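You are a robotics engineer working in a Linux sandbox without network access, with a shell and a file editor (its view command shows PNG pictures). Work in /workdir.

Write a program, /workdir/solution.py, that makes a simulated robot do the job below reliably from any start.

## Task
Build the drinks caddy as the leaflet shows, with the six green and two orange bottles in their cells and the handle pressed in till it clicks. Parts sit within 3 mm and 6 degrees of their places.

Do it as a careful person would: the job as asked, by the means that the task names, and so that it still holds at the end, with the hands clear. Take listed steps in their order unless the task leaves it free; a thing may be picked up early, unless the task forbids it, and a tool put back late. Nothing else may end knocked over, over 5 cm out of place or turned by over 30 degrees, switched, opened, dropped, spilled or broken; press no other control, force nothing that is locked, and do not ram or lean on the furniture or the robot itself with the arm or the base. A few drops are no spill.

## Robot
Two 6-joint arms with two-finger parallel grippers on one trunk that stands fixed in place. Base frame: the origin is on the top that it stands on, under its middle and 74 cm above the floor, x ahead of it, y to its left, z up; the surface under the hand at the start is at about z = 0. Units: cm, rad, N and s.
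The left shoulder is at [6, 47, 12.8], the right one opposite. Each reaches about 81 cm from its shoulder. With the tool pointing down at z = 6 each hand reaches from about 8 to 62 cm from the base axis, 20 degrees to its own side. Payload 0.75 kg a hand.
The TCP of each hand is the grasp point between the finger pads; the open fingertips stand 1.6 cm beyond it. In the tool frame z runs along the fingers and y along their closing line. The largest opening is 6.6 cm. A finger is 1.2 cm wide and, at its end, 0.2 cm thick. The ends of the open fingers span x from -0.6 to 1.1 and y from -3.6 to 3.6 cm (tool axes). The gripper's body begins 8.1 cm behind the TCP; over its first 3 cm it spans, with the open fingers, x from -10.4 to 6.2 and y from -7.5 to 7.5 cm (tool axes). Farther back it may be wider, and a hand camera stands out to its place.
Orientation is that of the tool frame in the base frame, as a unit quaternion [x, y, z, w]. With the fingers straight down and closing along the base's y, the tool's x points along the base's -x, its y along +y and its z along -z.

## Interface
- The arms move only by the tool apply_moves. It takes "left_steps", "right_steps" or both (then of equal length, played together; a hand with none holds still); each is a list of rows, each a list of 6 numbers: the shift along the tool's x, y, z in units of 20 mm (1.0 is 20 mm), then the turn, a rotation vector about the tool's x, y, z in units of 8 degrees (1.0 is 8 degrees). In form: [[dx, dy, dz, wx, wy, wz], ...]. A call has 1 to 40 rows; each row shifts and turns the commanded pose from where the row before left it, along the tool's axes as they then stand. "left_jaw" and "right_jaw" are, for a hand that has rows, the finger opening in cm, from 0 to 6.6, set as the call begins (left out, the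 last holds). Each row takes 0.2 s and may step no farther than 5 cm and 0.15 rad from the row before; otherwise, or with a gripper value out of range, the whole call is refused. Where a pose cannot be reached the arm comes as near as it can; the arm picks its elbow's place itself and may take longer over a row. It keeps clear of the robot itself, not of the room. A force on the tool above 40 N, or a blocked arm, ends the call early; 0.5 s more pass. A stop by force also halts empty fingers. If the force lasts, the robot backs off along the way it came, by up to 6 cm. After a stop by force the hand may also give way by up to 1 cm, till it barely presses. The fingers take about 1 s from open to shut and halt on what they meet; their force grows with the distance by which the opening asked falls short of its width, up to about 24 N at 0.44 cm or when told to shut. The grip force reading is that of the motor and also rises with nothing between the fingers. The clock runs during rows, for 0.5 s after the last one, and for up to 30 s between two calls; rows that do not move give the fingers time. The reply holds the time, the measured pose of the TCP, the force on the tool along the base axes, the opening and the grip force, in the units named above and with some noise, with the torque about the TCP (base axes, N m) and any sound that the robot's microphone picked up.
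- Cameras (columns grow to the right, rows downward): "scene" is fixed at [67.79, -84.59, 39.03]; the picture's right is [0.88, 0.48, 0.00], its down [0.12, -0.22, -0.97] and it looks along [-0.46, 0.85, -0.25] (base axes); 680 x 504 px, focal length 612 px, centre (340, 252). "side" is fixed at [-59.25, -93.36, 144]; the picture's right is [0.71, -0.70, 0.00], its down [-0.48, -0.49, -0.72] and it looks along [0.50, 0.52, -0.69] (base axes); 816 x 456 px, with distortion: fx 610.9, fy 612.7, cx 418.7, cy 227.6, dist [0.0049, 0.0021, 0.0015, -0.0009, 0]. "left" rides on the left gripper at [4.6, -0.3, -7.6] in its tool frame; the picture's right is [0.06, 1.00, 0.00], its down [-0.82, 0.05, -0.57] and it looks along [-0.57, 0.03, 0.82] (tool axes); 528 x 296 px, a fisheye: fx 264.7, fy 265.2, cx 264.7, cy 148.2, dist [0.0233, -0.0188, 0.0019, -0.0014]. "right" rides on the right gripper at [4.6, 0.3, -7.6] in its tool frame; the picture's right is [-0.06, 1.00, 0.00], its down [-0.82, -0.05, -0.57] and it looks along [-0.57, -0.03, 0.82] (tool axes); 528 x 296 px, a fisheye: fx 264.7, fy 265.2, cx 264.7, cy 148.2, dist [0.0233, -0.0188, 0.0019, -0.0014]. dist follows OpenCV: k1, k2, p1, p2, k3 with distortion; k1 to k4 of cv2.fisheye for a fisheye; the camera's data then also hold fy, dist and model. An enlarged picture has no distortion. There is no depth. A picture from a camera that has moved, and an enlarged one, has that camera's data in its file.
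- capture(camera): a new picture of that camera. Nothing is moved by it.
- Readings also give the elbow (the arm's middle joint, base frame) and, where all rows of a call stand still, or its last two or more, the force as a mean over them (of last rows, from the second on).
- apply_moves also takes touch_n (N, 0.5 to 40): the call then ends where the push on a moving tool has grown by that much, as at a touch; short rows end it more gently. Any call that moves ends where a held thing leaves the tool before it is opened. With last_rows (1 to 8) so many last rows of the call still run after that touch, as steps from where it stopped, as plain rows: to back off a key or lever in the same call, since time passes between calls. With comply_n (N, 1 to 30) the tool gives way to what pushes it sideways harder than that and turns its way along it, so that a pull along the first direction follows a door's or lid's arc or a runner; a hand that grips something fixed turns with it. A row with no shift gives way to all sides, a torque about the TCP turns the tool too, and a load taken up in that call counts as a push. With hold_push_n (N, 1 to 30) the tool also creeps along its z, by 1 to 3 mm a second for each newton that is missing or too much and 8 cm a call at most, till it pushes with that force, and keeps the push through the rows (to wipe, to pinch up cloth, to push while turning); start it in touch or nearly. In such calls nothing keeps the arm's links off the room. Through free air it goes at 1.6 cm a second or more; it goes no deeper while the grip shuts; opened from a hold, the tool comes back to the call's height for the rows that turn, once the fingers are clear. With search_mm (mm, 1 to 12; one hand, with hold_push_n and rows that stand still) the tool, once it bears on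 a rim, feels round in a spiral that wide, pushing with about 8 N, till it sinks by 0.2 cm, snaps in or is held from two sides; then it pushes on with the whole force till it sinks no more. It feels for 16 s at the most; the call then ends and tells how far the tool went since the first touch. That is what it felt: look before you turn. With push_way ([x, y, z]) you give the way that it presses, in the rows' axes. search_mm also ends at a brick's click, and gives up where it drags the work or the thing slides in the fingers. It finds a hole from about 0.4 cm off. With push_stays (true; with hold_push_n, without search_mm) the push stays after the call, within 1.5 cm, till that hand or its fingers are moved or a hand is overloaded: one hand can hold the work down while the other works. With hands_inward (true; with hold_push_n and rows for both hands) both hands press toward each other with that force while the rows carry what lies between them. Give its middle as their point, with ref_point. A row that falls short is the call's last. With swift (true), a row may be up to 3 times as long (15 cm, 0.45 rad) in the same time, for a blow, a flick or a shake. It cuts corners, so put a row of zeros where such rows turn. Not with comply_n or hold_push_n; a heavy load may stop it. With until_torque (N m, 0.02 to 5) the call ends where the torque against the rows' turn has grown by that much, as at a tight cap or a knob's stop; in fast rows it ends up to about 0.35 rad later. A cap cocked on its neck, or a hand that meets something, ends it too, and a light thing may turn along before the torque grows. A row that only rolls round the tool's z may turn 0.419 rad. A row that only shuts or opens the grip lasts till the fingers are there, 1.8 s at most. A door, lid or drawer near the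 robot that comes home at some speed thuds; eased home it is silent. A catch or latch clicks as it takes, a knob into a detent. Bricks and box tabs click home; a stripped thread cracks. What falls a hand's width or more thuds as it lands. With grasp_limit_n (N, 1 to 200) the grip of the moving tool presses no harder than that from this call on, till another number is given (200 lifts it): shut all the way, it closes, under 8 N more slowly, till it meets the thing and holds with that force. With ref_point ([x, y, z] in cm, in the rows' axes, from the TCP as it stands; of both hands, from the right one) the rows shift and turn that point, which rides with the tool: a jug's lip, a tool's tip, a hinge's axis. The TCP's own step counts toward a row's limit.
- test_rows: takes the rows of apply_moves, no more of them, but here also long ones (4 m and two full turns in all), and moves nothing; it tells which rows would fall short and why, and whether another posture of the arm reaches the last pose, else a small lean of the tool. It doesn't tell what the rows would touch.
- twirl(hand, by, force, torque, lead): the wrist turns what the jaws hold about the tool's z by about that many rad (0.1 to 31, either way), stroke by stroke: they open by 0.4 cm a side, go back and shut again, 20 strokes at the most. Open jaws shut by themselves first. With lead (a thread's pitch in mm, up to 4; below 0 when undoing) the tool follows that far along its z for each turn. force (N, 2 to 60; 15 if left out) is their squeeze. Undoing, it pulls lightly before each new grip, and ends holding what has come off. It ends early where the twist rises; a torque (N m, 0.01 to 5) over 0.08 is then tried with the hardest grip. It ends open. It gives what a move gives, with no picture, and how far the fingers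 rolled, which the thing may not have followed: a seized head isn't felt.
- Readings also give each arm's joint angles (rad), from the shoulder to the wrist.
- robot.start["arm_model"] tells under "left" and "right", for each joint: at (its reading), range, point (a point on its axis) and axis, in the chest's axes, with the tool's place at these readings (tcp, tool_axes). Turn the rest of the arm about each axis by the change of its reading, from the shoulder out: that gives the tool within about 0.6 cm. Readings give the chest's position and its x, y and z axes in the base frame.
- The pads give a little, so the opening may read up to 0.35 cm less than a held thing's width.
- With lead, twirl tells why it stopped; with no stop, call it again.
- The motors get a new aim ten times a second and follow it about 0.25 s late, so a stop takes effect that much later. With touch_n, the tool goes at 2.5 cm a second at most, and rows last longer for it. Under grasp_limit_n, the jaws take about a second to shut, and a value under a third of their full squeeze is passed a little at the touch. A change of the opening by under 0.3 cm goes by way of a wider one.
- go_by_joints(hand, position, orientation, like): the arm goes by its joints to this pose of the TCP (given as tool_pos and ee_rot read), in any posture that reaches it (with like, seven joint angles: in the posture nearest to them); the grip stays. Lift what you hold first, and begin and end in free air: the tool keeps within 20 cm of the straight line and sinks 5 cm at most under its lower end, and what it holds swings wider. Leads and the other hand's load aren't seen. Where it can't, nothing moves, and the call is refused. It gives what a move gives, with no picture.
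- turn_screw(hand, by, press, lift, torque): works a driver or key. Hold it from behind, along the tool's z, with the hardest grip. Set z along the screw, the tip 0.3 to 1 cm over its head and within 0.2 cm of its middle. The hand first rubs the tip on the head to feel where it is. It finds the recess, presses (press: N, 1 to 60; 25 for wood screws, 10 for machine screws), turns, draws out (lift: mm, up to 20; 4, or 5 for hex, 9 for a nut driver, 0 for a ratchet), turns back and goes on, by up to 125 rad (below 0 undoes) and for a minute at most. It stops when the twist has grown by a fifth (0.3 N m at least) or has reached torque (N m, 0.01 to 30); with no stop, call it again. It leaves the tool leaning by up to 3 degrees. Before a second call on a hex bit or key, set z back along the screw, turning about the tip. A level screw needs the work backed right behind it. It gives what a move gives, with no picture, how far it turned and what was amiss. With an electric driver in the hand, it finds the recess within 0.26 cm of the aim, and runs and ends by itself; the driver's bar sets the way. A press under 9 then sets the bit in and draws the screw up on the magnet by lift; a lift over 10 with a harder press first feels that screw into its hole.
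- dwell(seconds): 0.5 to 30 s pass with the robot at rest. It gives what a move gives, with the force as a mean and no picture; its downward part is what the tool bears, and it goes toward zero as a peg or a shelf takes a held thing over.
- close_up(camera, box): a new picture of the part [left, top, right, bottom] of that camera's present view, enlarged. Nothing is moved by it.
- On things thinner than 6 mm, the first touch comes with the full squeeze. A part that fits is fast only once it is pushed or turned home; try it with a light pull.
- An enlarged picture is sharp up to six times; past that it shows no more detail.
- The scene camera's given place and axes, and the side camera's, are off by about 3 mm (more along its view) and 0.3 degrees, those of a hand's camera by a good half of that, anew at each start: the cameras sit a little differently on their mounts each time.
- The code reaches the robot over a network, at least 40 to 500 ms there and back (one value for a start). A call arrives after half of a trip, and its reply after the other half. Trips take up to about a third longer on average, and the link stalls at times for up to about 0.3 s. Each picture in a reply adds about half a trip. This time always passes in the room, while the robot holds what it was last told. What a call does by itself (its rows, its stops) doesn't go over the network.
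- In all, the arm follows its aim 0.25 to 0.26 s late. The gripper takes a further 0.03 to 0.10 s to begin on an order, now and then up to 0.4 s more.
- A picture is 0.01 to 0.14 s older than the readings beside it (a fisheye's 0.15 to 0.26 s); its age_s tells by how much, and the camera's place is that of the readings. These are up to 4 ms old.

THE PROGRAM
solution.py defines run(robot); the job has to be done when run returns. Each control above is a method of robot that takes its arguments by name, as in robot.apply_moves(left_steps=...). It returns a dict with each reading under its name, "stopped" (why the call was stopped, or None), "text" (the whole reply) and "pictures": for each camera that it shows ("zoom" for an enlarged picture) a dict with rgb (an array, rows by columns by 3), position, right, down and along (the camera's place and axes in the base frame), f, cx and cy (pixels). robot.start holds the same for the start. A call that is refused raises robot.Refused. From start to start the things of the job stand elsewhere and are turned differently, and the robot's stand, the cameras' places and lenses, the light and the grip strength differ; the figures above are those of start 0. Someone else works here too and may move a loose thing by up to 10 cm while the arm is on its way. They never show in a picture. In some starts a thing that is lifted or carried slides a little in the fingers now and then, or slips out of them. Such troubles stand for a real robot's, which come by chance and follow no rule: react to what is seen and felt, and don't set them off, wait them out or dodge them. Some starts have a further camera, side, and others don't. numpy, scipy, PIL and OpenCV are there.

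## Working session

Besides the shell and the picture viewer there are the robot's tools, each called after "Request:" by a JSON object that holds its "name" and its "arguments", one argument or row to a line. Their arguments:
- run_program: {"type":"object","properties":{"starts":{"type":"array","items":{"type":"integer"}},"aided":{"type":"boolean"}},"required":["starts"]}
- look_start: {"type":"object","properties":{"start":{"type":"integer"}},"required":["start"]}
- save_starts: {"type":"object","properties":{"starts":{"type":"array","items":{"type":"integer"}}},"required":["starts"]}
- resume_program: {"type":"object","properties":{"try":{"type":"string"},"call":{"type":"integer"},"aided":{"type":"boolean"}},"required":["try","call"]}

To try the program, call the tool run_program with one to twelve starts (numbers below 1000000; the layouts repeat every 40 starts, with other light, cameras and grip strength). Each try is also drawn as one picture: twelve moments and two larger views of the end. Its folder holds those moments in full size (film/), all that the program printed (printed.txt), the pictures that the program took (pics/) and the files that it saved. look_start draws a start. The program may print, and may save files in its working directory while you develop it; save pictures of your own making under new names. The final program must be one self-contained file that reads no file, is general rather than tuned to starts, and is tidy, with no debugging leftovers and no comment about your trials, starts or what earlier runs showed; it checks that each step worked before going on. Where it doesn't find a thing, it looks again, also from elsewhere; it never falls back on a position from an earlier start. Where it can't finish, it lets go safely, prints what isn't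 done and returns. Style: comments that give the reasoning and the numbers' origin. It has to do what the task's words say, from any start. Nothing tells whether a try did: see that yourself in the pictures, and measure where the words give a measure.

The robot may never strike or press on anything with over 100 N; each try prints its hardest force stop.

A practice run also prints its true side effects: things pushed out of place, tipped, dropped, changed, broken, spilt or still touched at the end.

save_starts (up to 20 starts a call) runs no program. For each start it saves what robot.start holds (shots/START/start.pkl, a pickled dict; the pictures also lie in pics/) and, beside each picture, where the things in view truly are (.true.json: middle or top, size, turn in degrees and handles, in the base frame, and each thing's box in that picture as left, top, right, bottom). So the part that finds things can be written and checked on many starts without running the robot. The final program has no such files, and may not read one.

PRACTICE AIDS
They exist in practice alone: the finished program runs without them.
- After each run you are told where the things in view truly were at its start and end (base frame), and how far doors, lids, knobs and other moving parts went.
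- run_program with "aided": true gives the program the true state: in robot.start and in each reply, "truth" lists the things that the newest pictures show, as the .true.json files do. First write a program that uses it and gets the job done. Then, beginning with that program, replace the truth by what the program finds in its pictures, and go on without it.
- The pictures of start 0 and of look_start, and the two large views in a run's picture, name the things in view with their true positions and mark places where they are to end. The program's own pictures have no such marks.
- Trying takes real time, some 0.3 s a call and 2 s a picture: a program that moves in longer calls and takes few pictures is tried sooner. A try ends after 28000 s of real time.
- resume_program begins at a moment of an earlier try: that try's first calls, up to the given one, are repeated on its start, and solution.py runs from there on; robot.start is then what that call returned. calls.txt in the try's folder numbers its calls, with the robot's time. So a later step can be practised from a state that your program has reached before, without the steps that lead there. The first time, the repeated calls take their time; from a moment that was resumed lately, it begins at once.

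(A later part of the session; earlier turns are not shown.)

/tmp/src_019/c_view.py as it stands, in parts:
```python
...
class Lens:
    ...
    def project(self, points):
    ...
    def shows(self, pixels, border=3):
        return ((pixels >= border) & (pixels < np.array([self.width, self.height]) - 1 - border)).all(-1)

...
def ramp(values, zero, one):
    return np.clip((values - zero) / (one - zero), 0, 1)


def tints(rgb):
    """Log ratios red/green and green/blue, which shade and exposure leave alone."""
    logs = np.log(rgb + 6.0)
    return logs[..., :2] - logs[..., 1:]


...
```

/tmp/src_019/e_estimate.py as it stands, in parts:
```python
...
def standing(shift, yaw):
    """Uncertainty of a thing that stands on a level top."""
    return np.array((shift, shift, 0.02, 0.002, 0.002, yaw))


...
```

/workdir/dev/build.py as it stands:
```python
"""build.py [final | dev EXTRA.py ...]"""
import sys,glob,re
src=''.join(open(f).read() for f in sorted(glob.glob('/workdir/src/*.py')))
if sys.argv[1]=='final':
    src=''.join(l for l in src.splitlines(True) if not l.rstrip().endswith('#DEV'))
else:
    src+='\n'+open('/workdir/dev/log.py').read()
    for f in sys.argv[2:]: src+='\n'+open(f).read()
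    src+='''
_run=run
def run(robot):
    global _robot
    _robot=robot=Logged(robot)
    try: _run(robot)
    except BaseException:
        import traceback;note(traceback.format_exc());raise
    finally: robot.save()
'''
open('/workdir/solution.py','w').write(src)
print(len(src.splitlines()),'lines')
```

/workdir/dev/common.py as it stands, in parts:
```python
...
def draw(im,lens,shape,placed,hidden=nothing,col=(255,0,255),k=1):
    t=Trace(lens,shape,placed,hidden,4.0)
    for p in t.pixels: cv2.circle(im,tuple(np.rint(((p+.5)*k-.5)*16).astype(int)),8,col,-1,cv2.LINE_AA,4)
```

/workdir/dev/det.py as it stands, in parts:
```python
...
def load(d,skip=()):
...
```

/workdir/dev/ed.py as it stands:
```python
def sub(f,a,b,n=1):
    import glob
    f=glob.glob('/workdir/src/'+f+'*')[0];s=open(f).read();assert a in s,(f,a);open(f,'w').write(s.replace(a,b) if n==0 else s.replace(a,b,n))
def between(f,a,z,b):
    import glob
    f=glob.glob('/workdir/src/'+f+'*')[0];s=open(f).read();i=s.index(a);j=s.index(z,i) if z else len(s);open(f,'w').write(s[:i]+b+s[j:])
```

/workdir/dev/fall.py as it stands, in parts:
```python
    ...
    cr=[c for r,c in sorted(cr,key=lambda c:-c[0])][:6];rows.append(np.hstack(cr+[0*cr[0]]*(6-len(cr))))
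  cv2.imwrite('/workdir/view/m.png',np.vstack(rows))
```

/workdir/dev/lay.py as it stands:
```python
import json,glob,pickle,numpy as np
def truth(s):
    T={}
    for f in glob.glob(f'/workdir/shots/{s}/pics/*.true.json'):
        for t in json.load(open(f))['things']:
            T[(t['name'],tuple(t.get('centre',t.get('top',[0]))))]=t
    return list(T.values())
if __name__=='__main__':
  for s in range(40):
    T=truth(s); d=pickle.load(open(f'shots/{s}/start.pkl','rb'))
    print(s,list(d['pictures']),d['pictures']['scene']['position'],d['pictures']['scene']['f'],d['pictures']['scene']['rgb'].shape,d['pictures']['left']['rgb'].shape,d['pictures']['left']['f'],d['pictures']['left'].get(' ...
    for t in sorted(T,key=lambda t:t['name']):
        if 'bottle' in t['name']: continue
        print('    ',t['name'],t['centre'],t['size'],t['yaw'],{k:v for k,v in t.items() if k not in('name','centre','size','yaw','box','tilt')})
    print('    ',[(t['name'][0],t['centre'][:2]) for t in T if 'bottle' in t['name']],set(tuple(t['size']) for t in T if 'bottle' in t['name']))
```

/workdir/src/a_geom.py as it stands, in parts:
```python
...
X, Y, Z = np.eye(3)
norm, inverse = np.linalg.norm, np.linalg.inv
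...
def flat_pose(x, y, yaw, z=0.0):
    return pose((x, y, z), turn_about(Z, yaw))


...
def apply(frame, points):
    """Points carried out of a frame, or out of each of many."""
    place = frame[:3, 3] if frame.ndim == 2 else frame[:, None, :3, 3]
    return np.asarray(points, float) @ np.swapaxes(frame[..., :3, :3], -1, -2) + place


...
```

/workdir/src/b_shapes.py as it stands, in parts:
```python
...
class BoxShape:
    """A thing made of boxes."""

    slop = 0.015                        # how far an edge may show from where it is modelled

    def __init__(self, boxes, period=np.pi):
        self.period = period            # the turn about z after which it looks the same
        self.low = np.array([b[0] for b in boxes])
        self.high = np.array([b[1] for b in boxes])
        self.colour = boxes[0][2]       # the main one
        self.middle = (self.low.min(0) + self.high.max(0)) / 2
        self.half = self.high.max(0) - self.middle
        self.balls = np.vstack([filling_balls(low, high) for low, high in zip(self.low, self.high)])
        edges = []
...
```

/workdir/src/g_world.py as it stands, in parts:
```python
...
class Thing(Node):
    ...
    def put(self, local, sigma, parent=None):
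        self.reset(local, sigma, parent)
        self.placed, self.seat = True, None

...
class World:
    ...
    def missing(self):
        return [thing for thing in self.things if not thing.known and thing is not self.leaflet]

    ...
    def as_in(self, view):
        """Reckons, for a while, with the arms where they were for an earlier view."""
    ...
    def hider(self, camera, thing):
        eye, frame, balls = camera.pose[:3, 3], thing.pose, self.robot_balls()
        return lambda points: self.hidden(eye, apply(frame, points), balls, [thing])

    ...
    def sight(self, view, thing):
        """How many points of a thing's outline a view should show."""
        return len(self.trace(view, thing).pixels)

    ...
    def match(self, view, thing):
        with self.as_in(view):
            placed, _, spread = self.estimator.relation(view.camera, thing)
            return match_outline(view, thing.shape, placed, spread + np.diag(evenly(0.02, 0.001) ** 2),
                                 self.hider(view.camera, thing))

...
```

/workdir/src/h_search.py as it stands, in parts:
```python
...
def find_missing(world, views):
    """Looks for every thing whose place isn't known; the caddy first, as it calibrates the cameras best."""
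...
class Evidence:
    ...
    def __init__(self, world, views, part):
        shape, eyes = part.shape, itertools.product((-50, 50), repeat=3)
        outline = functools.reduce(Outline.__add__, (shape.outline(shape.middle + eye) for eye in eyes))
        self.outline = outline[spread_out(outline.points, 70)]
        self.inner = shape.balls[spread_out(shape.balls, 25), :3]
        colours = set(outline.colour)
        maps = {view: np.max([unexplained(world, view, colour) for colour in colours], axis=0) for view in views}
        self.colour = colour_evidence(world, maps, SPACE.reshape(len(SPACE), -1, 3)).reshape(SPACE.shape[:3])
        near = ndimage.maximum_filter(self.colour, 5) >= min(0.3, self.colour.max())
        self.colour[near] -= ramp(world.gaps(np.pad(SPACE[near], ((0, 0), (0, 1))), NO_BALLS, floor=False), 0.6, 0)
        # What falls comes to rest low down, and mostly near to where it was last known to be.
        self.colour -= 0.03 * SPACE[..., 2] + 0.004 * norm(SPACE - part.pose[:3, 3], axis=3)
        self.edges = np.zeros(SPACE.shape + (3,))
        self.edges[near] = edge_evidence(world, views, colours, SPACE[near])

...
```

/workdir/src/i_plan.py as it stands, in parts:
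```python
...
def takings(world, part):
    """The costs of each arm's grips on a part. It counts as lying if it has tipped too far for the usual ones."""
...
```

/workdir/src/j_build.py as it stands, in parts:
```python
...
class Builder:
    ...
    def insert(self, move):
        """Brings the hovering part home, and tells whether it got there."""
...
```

```bash
cd /workdir && cat src/c_view.py; cat dev/det.py
```

```text
# --------------------------------------------------------------------------
# Pictures, and fitting a shape's outline to the edges in one
# --------------------------------------------------------------------------

class Lens:
    """Maps points in a camera's frame (right, down, along) to pixels."""

    def __init__(self, picture):
        self.height, self.width = picture["rgb"].shape[:2]
        self.focus = np.array([picture["f"], picture.get("fy", picture["f"])])
        # The given centre counts from a pixel's corner, arrays from its middle.
        self.centre = np.array([picture["cx"], picture["cy"]]) - 0.5
        self.model = picture.get("model")
        self.dist = picture.get("dist")

    def project(self, points):
        depth = np.maximum(points[..., 2:], 1e-3)
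        flat = points[..., :2] / depth
        if self.model == "fisheye":
            radius = np.maximum(norm(flat, axis=-1, keepdims=True), 1e-9)
            angle = np.arctan(radius)
            flat = flat * angle / radius * np.polyval(np.r_[self.dist[::-1], 1], angle ** 2)
        elif self.dist is not None:
            k1, k2, p1, p2, k3 = self.dist
            flat = np.clip(flat, -2, 2)
            square = (flat ** 2).sum(-1, keepdims=True)
            skew = np.array([p2, p1])
            flat = flat * (np.polyval([k3, k2, k1, 1], square) + 2 * (flat @ skew)[..., None]) + square * skew
        return flat * self.focus + self.centre

    def shows(self, pixels, border=3):
        return ((pixels >= border) & (pixels < np.array([self.width, self.height]) - 1 - border)).all(-1)

    def box_round(self, pixels, margin):
        """A box to enlarge, within the six times that are sharp; None if it would gain little."""
        size = np.array([self.width, self.height])
        span = np.clip(np.ptp(pixels, axis=0) + 2 * margin, self.width / 6, size)
        span = np.minimum(np.maximum(span, 0.6 * span.max()), size)
        corner = np.clip((pixels.min(0) + pixels.max(0) - span) / 2, 0, size - span)
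        return [int(value) for value in np.r_[corner, corner + span]] if span[0] < 0.7 * self.width else None


def sample(image, pixels):
    """Values of an image at an M x N x 2 array of pixel positions."""
    return cv2.remap(image, np.ascontiguousarray(pixels, np.float32), None, cv2.INTER_LINEAR,
                     borderMode=cv2.BORDER_REPLICATE)


def ramp(values, zero, one):
    return np.clip((values - zero) / (one - zero), 0, 1)


def tints(rgb):
    """Log ratios red/green and green/blue, which shade and exposure leave alone."""
    logs = np.log(rgb + 6.0)
    return logs[..., :2] - logs[..., 1:]


class Picture:
    """A picture with maps of how well each pixel suits each colour."""

    def __init__(self, picture, table_tint):
        self.lens = Lens(picture)
        # Blur mixes amounts of light, which go about with the square of a pixel's value;
        # only in those terms does an edge stay where it is.
        self.light = cv2.GaussianBlur(np.asarray(picture["rgb"], np.float32) ** 2, (0, 0), 0.7)
        self.rgb = np.sqrt(self.light)
        grey = self.rgb.mean(2)
        self.bright = np.percentile(grey[::4, ::4], 92)
        # Tints count from the table's, which takes out the camera's colour cast.
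        red, yellow = np.moveaxis(tints(self.rgb) - np.float32(table_tint), 2, 0)
        light = grey / self.bright
        # In these terms pale wood lies along rust = 0.03 and the caddy along rust = 0.18; orange
        # is as warm as the caddy's shaded parts, but lighter.
        warm, rust = red + yellow, red - 0.52 * yellow
        plain = ramp(np.abs(red), 0.2, 0.1)
        self.colours = {
            "green": ramp(-red, 0.12, 0.35),
            "orange": np.maximum(ramp(red, 0.2, 0.35) * ramp(warm * light, 0.18, 0.36), ramp(red, 0.5, 0.7)),
            "brown": ramp(rust, 0.05, 0.12) * ramp(warm, 0.08, 0.2) * ramp(warm * light, 0.55, 0.35),
            "wood": ramp(np.abs(rust - 0.03), 0.12, 0.06) * ramp(warm, 0.06, 0.16) * ramp(warm, 0.8, 0.6),
            "black": plain * ramp(light, 0.5, 0.32),
            "white": plain * ramp(light, 0.35, 0.5) * ramp(-warm, 0.05, 0.11),
            "table": plain * ramp(light, 0.35, 0.5) * ramp(np.abs(warm), 0.11, 0.05),
        }

    def edges_across(self, pixels, normals, outline, reach, stride):
        """Looks for edges along each normal, up to reach steps of stride pixels either way.

        Gives, for each point and step, how clear an edge there is (0 to 1) and its offset in pixels.
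        """
        steps = np.arange(-reach - 2, reach + 3) * stride
        line = pixels[:, None] + steps[:, None] * normals[:, None]
        aside = normals[:, None, ::-1] * [1, -1] * max(stride, 1.2)
        light = self.light if stride <= 1 else cv2.GaussianBlur(self.light, (0, 0), 0.5 * stride)
        left, middle, right = (sample(light, line + k * aside) for k in (-1, 0, 1))
        profile = (left + middle + right) / 3
        slope = norm(profile[:, 2:] - profile[:, :-2], axis=2)
        # A stripe is no step but a narrow peak, plainest in blue.
        stripe = outline.kind[:, None] == STRIPE
        peaks = cv2.morphologyEx(cv2.blur(profile[..., 2], (3, 1)), cv2.MORPH_TOPHAT, np.ones((1, 13)))
        slope = np.where(stripe, 2 * peaks[:, 1:-1], slope)
        before, here, after = slope[:, :-2], slope[:, 1:-1], slope[:, 2:]
        peak = (here >= before) & (here > after)
        offsets = steps[2:-2] + stride * peak * (before - after) / np.minimum(2 * (before + after) - 4 * here, -1e-6)
        # Clear means a step of a tenth in brightness, running the way the model's edge runs.
        level = np.sqrt(norm(profile[:, 2:-2], axis=2)) + 1
        contrast = (here / (2 * level * (level + 0.23 * self.bright))) ** 2
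        crossing = norm(left - right, axis=2)[:, 2:-2] / (here + 1e-6)
        clear = peak * contrast / (contrast + 0.045 ** 2) * ramp(crossing, 0.9, 0.4)
        for colour in set(outline.colour):
            mine = outline.colour == colour
            suits = sample(self.colours[colour], line[mine])
            inside = np.maximum(suits[:, :-4], suits[:, 1:-3])
            outside = np.maximum(suits[:, 4:], suits[:, 3:-1])
            clear[mine] *= 0.1 + 0.9 * np.choose(outline.kind[mine, None],
                                                 (np.minimum(inside, outside), inside, suits.max(1, keepdims=True)))
        return clear, offsets


class Trace:
    """A shape's visible outline at one pose in a picture, and how it moves with that pose."""

    def __init__(self, lens, shape, placed, hidden, spacing=4.0):
        outline = shape.outline(inverse(placed)[:3, 3])
        outline = outline[lens.shows(lens.project(apply(placed, outline.points)))]
        pixels = lens.project(apply(placed, outline.points))
        motion = np.stack([lens.project(apply(placed, outline.points + 0.01 * axis)) - pixels
                           for axis in (X, Y, Z)], axis=2) / 0.01
        along = np.einsum("npk,nk->np", motion, outline.along)
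        # Thin the points out to an even spacing in the picture.
        marks = np.cumsum(norm(along, axis=1)) * EDGE_STEP // spacing
        keep = np.flatnonzero(np.diff(marks, prepend=0) > 0)
        keep = keep[~hidden(outline.points[keep])]
        self.outline, self.pixels, motion = outline[keep], pixels[keep], motion[keep]
        normals = unit(along[keep, ::-1] * [1, -1])
        gain = np.einsum("np,npk->nk", normals, motion)
        sign = np.where((gain * self.outline.outward).sum(1) < 0, -1, 1)[:, None]
        self.normals, gain = normals * sign, gain * sign
        self.slop = shape.slop * norm(gain, axis=1)             # in pixels
        self.jacobian = np.c_[gain, np.cross(self.outline.points, gain)]

    def weights(self, found):
        """Inverse variances; the points of one edge share a bias, so together they count as less than one."""
        count = np.bincount(self.outline.edge, found)[self.outline.edge]
        bias = np.hypot(0.3, self.slop * np.where(self.outline.kind == CREASE, 2, 1))
        return found / (0.7 ** 2 + 2 * count * bias ** 2)


class Match:
    """The pose that a picture gives a shape, with the information it holds on it."""

    def __init__(self, placed, information, pull, support, count):
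        self.placed, self.information, self.pull = placed, information, pull
        self.support, self.count = support, count


def nearest_edges(clear, offsets, expected, width):
    """For each point, the clearest edge near its expected offset: weight and offset."""
    weight = clear * np.exp(-0.5 * ((offsets - expected[:, None]) / width[:, None]) ** 2)
    best = weight.argmax(1)[:, None]
    return np.take_along_axis(weight, best, 1)[:, 0], np.take_along_axis(offsets, best, 1)[:, 0]


def settle(trace, clear, offsets, twist, prior, prior_twist, widths):
    """Least squares on the nearest edges, with a tolerance that narrows from pass to pass."""
    for width in widths:
        found, target = nearest_edges(clear, offsets, trace.jacobian @ twist, np.hypot(width, 2 * trace.slop))
        weighted = trace.jacobian.T * trace.weights(found)
        information = weighted @ trace.jacobian
        twist = np.linalg.solve(information + prior, weighted @ target + prior @ prior_twist)
    return twist, found, information, weighted @ target


def likely_twists(picture, trace, spread, rng, draws=1500):
    """Searches the whole spread of a pose for the places where most of the outline lies on edges.

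    Each draw pins the least certain point to one of the edges near it, which
    narrows down the other points, and goes on so till all are pinned.
    """
    jacobian, prior = trace.jacobian, np.linalg.inv(spread)
    sigma = np.sqrt(np.einsum("nk,kl,nl->n", jacobian, spread, jacobian))
    span = 3 * np.percentile(sigma, 90) + 3
    stride = max(1.0, span / 50)
    reach = int(span / stride)
    clear, offsets = picture.edges_across(trace.pixels, trace.normals, trace.outline, reach, stride)
    soft = np.pad(cv2.GaussianBlur(clear, (7, 1), 1.2), ((0, 0), (1, 1)))
    best = [np.zeros(6)]
    for _ in range(6):
        twists, left = np.zeros((draws // 6, 6)), spread.copy()
        for _ in range(9):
            variance = np.einsum("nk,kl,nl->n", jacobian, left, jacobian)
            point = np.argmax(variance * rng.random(len(variance)) ** 2 * clear.max(1))
            total = variance[point] + (0.7 * stride) ** 2
            gap = offsets[point] - (twists @ jacobian[point])[:, None]
            odds = np.cumsum((clear[point] ** 2 + 0.002) * np.exp(-0.5 * gap ** 2 / total) + 1e-30, axis=1)
            chosen = (odds < rng.random((len(odds), 1)) * odds[:, -1:]).sum(1)
            gain = left @ jacobian[point] / total
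            twists += gap[np.arange(len(gap)), chosen][:, None] * gain
            left -= np.outer(gain, gain) * total
        columns = np.clip(np.rint(twists @ jacobian.T / stride).astype(int) + reach + 1, 0, 2 * reach + 2)
        best += list(twists[np.argsort(-soft[np.arange(len(soft)), columns].sum(1))[:2]])
    results = [settle(trace, clear, offsets, twist, prior, np.zeros(6), stride * np.array([2.5, 1.8, 1.2]))[:2]
               for twist in best]
    results.sort(key=lambda r: 0.5 * r[0] @ prior @ r[0] - r[1].sum())
    distinct = []
    for twist, _ in results:
        if all(np.abs(jacobian @ (twist - other)).max() > 3 * stride for other in distinct):
            distinct.append(twist)
    return distinct[:3], stride


def match_outline(picture, shape, expected, spread, hidden):
    """Fits a shape near its expected pose in the camera's frame; None if too little of it is in view.

    spread is the covariance of that pose in the shape's own axes, and hidden
    tells which points of the shape lie behind other things.
    """
    trace = Trace(picture.lens, shape, expected, hidden)
    if len(trace.pixels) < 12:
        return None
    prior = np.linalg.inv(spread)
    starts, stride = likely_twists(picture, trace, spread, np.random.default_rng(0))
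    best, best_score = None, -np.inf
    for twist in starts:
        placed = expected
        for widths in ((3.0 * stride, 2.0 * stride, 1.5), (1.8, 1.2, 1.0)):
            placed = placed @ twist_pose(twist)
            trace = Trace(picture.lens, shape, placed, hidden)
            if len(trace.pixels) < 12:
                break
            clear, offsets = picture.edges_across(trace.pixels, trace.normals, trace.outline, int(2.5 * widths[0]), 1.0)
            back = twist_of(inverse(placed) @ expected)
            twist, found, information, pull = settle(trace, clear, offsets, np.zeros(6), prior, back, widths)
        else:
            score = (found - 0.2).sum() - 0.5 * (twist - back) @ prior @ (twist - back)
            if score > best_score:
                best_score = score
                best = Match(placed @ twist_pose(twist), information, pull - information @ twist,
                             found.mean(), len(found))
    return best
"""det.py [runs...] [-v] [-s]: the first survey's finding on recorded pictures"""
from common import *
from lay import truth
import common
class Fake:
    def __init__(s,start):
        s.start=dict(start);s.start['pictures']={k:with_rgb(v) for k,v in start['pictures'].items()}
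def load(d,skip=()):
    L=load_run(d);w=World(Fake(L[0][2]));shots=[]
    for n,a,r in L[1:]:
        if n=='close_up': break
        if n in('apply_moves','go_by_joints'):
            if any(not s[1].arm for s in shots) and len(shots)>8: break
            for arm in w.arms: arm.read(r)
        elif n=='capture' and a['camera'] not in skip:
            p=with_rgb(list(r['pictures'].values())[0]);cam=w.cameras[a['camera']];cam.learn_tint(p)
            shots.append((p,cam,[arm.tool.angles for arm in w.arms]))
    V=[View(*s) for s in shots]
    for v,s in zip(V,shots): v.file=s[0]['file']
    return w,V,truth(int(d.split('start')[1])%40)
def errors(w,T):
    o=[]
    for n,things in(('drinks',[w.caddy]),('caddy handle',[w.handle]),('long',[w.long]),('short',w.shorts),('lime',w.greens),('orange',w.oranges),('leaflet',[w.leaflet])):
        e=[min([norm(th.pose[:2,3]-t['centre'][:2]) for th in things if th.known]+[99]) for t in T if n in t['name']]
        if e: o.append('%s %.2f'%(n[-6:],max(e)))
    return ' '.join(o)
if __name__=='__main__':
    D=[a for a in sys.argv[1:] if 'runs' in a] or sorted(glob.glob('runs/010_*'))
    for d in D:
        N=[];common.note=print if '-v' in sys.argv else lambda *a:N.append(a)
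        w,V,T=load(d,['side'] if '-s' in sys.argv else[]);t=time.time();find_missing(w,V)
        print(d,len(V),errors(w,T),w.leaflet.pose[:2,3],round(yaw_of(w.leaflet.pose)/DEG),'%.0fs'%(time.time()-t))
        print('    ',' '.join('%s%.2f'%(a[1][0],a[3]) for a in N if a[0]=='  fit'))
```

```bash
cd /workdir && cat > dev/t2.py <<'EOF'
from det import *
w,V,T=load(sys.argv[1]);find_missing(w,V)
b=w.missing()[0];b.put(flat_pose(20.3,-46.9,0),standing(.3,.01));cr=[]
for v in V:
    if w.sight(v,b)<20: continue
    m=w.match(v,b);print(v.camera.name,m and (round(m.support,2),m.count),v.bright)
    if not m: continue
    im=cv2.resize(cv2.imread(v.file),None,fx=3,fy=3,interpolation=cv2.INTER_CUBIC);raw=im.copy()
    with w.as_in(v): draw(im,v.lens,b.shape,m.placed,w.hider(v.camera,b),k=3)
    px=v.lens.project(apply(m.placed,b.shape.middle))*3;r=int(3*11*v.lens.focus[0]/norm(m.placed[:3,3]))
    o=cv2.cvtColor(cv2.resize(np.uint8(v.colours['orange']*255),None,fx=3,fy=3),cv2.COLOR_GRAY2BGR)
    cr.append(np.vstack([cv2.resize(cv2.getRectSubPix(i,(2*r,2*r),tuple(px)),(300,300)) for i in (im,o)]))
cv2.imwrite('view/m.png',np.hstack(cr))
EOF
python3 dev/t2.py runs/020_start188; cat runs/0{17,18,19,20}_*/notes.txt | grep -E "^\[3[0-9]\] +fit (orange|green)" | awk '{s=($5~/put|loosen/)?$6:$5; if($5!="loosen") printf "%s %.2f\n",$3,int(s*20)/20}' | sort | uniq -c | tr '\n' ';'
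```

```text
left (np.float64(0.37), 21) 224.07161
right (np.float64(0.23), 39) 219.7464
right (np.float64(0.2), 48) 253.92769
right (np.float64(0.29), 48) 250.50102
scene (np.float64(0.42), 40) 210.37158
side (np.float64(0.41), 53) 193.94696
      4 green 0.40;     26 green 0.45;     90 green 0.50;     45 green 0.55;     19 green 0.60;      2 green 0.65;      2 orange 0.25;      2 orange 0.35;     13 orange 0.40;     35 orange 0.45;     11 orange 0.50;
```

View /workdir/view/m.png

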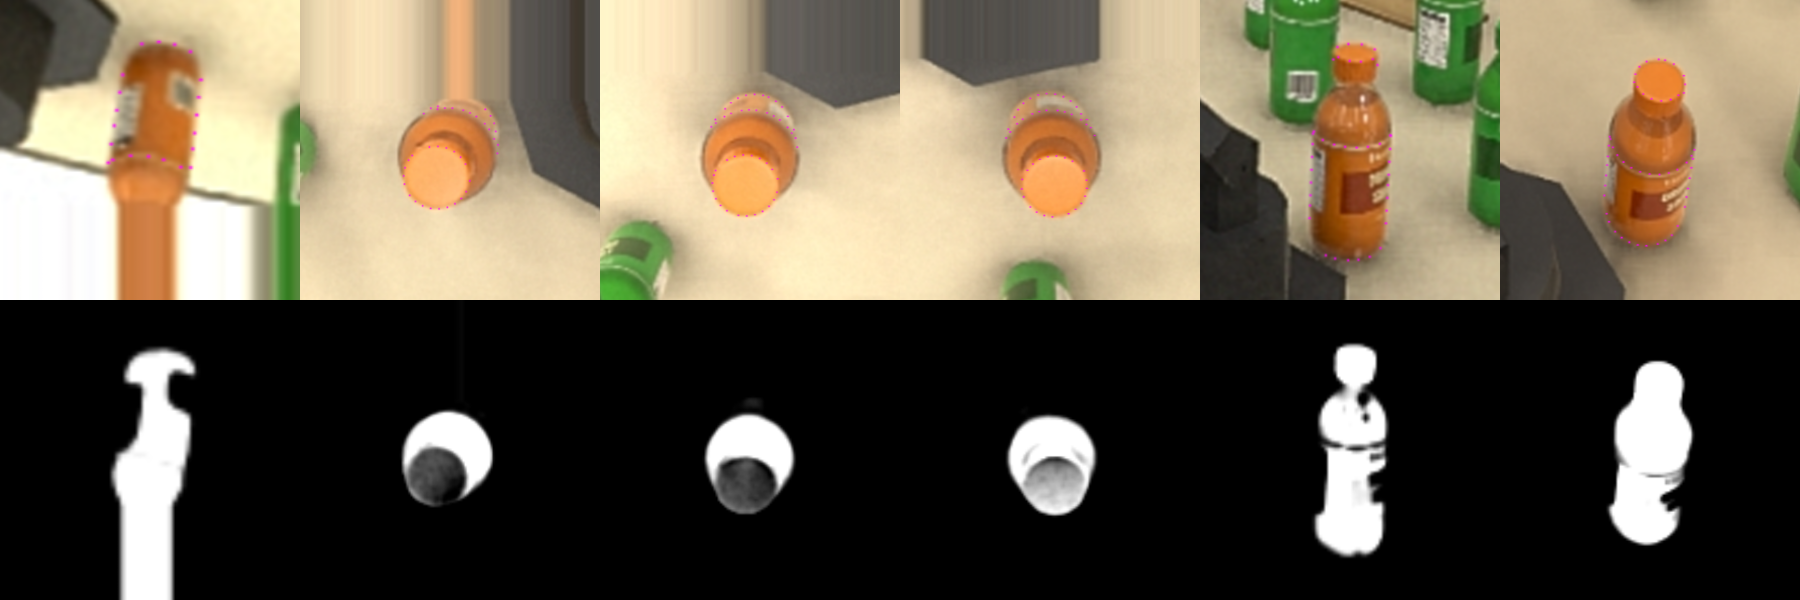

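```bash
cd /workdir && cat > dev/t3.py <<'EOF'
from det import *
for d in sys.argv[1:]:
  w,V,T=load(d);find_missing(w,V)
  for b in w.missing(): b.put(flat_pose(20.3,-46.9,0),standing(.3,.01))
  for v in V:
    for b in w.oranges:
      with w.as_in(v):
        p=apply(inverse(v.camera.pose)@b.pose,15.2*Z);px=v.lens.project(p)
        if v.lens.shows(px) and norm(p)<40 and not w.hider(v.camera,b)(15.2*Z[None])[0]:
            c=v.rgb[int(px[1]),int(px[0])];print(d[-3:],c.round(),tints(c)-np.median(np.vstack(v.camera.table_tints),axis=0),'%.2f'%v.colours['orange'][int(px[1]),int(px[0])],end=' ;')
  print()
EOF
python3 dev/t3.py runs/020_start{188,184,170,172}
```

```text
188 [253. 179. 108.] [0.25 0.28] 0.30 ;188 [255. 182.  97.] [0.24 0.39] 0.25 ;188 [254. 168.  92.] [0.31 0.37] 0.73 ;
184 [194. 108.  28.] [0.5  0.99] 1.00 ;184 [200. 123.  66.] [0.4  0.37] 1.00 ;184 [221. 126.  37.] [0.48 0.9 ] 1.00 ;184 [222. 123.  28.] [0.5  1.12] 1.00 ;
170 [189. 102.  34.] [0.52 0.81] 1.00 ;170 [215. 116.  33.] [0.52 0.93] 1.00 ;170 [187. 107.  52.] [0.47 0.47] 1.00 ;170 [191. 101.  30.] [0.54 0.91] 1.00 ;170 [219. 119.  37.] [0.52 0.86] 1.00 ;170 [221. 118.  27.] [0.53 1.12] 1.00 ;170 [220. 119.  35.] [0.52 0.9 ] 1.00 ;170 [221. 120.  31.] [0.52 1.03] 1.00 ;
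172 [201. 110.  32.] [0.53 0.94] 1.00 ;172 [207. 111.  28.] [0.54 1.06] 1.00 ;172 [211. 112.  30.] [0.55 1.02] 1.00 ;
```

```bash
cd /workdir && cat > /tmp/e.py <<'EOF'
import sys;sys.path.insert(0,'dev')
from ed import *
sub('c','''        self.colours = {
''','''        clipped = ramp(self.rgb[..., 0], 240, 253)      # a cap in bright light is redder than it shows
        self.colours = {
''')
sub('c','''np.maximum(ramp(red, 0.2, 0.35) * ramp(warm * light, 0.18, 0.36), ramp(red, 0.5, 0.7)),''','''np.maximum(ramp(red + 0.1 * clipped, 0.2, 0.35) * ramp(warm * light, 0.18, 0.36),
                                 ramp(red, 0.5, 0.7)),''')
EOF
python3 /tmp/e.py; python3 dev/det.py runs/020_start188; grep -h "fit orange" runs/020_start188/notes.txt | cut -c1-80 | tail -14; cat runs/0{17,18,19,20}_*/notes.txt | grep -B1 -E "fit (orange|green) bottle (put|0\.)" | grep -v "^--" | awk '$2=="place"{s=$7;next} {v=($5~/put|loosen/)?$6:$5; if(s!="") printf "c%.1f s%.1f\n",s,v; s=""}' | sort | uniq -c | tr '\n' ';' | tr -s ' '
```

```text
runs/020_start188 14 drinks 0.16 handle 0.13 long 0.22 short 0.18 lime 0.17 orange 0.71 eaflet 0.50 [69. 35.] -3 5s
     c0.70 h0.57 d0.56 g0.52 g0.50 g0.59 g0.53 g0.52 g0.47 o0.35 o0.49
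[117]   fit orange bottle put_loose 0.11 [ 22.47 -45.37   4.43] [-0.76 -0.58  0.
[117]   fit orange bottle put_loose 0.07 [ 10.85 -54.17   8.74] [ 0.76  0.58 -0.
[122]   fit orange bottle loosen 0.46 [ 54.83 -35.77   0.05] [-0. -0.  1.]
[122]   fit orange bottle loosen 0.47 [ 54.9  -35.7    0.05] [-0. -0.  1.]
[122]   fit orange bottle loosen 0.36 [ 20.67 -46.66  -0.01] [-0.02 -0.01  1.  ]
[122]   fit orange bottle loosen 0.36 [ 20.67 -46.67  -0.01] [-0.02 -0.01  1.  ]
[132]   fit orange bottle loosen 0.51 [ 54.84 -35.77   0.06] [-0. -0.  1.]
[132]   fit orange bottle loosen 0.50 [ 54.84 -35.77   0.06] [-0. -0.  1.]
[132]   fit orange bottle loosen 0.37 [ 20.66 -46.66  -0.01] [-0.02 -0.01  1.  ]
[132]   fit orange bottle loosen 0.37 [ 20.66 -46.66  -0.01] [-0.02 -0.01  1.  ]
[159]   fit orange bottle loosen 0.43 [ 54.83 -35.77   0.06] [-0. -0.  1.]
[159]   fit orange bottle loosen 0.44 [ 54.83 -35.76   0.06] [-0. -0.  1.]
[159]   fit orange bottle loosen 0.36 [ 20.66 -46.66  -0.02] [-0.02 -0.01  1.  ]
[159]   fit orange bottle loosen 0.36 [ 20.66 -46.67  -0.02] [-0.02 -0.01  1.  ]
 1 c0.1 s0.0; 7 c0.2 s0.0; 5 c0.2 s0.1; 1 c0.2 s0.4; 2 c0.3 s0.0; 1 c0.3 s0.1; 2 c0.3 s0.2; 2 c0.4 s0.0; 6 c0.4 s0.1; 1 c0.4 s0.2; 1 c0.5 s0.0; 2 c0.5 s0.1; 2 c0.5 s0.5; 3 c0.6 s0.1; 1 c0.6 s0.4; 12 c0.6 s0.5; 2 c0.7 s0.3; 6 c0.7 s0.4; 41 c0.7 s0.5; 6 c0.7 s0.6; 4 c0.8 s0.3; 10 c0.8 s0.4; 85 c0.8 s0.5; 37 c0.8 s0.6; 1 c0.8 s0.7; 3 c0.9 s0.3; 1 c0.9 s0.4; 26 c0.9 s0.5; 21 c0.9 s0.6; 1 c0.9 s0.7;
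```

```bash
cd /workdir && cat > /tmp/e.py <<'EOF'
import sys;sys.path.insert(0,'dev')
from ed import *
sub('c','found.mean(), len(found))','found.mean() / shape.contrast, len(found))')
sub('b','''    slop = 0.015                        # how far an edge may show from where it is modelled
''','''    slop = 0.015                        # how far an edge may show from where it is modelled
    contrast = 1.0                      # how plainly its edges show
''')
sub('b','''        self.colour = colour
        edges = []''','''        self.colour, self.contrast = colour, 0.87 if colour == "orange" else 1.0
        edges = []''')
EOF
python3 /tmp/e.py; python3 dev/det.py runs/020_start188; cat dev/ps.sh
cp -r src /tmp/src_020; python3 dev/build.py dev; (bash dev/ps.sh > /tmp/ps.txt 2>&1 &)
```

```text
runs/020_start188 14 drinks 0.15 handle 0.14 long 0.22 short 0.19 lime 0.16 orange 0.21 eaflet 0.50 [69. 35.] -3 5s
     c0.70 h0.57 d0.56 g0.52 g0.50 g0.59 g0.53 g0.52 g0.47 o0.39 o0.57
# ps.sh: plans all layouts; prints only the failures
cd /workdir; export OMP_NUM_THREADS=1; seq 0 39 | xargs -P2 -n5 python3 dev/plansim.py > /tmp/plans 2>&1; grep -v "^[0-9]* ok " /tmp/plans | uniq | cut -c1-160 | head -12; grep -c "^[0-9]* ok " /tmp/plans
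2279 lines
```

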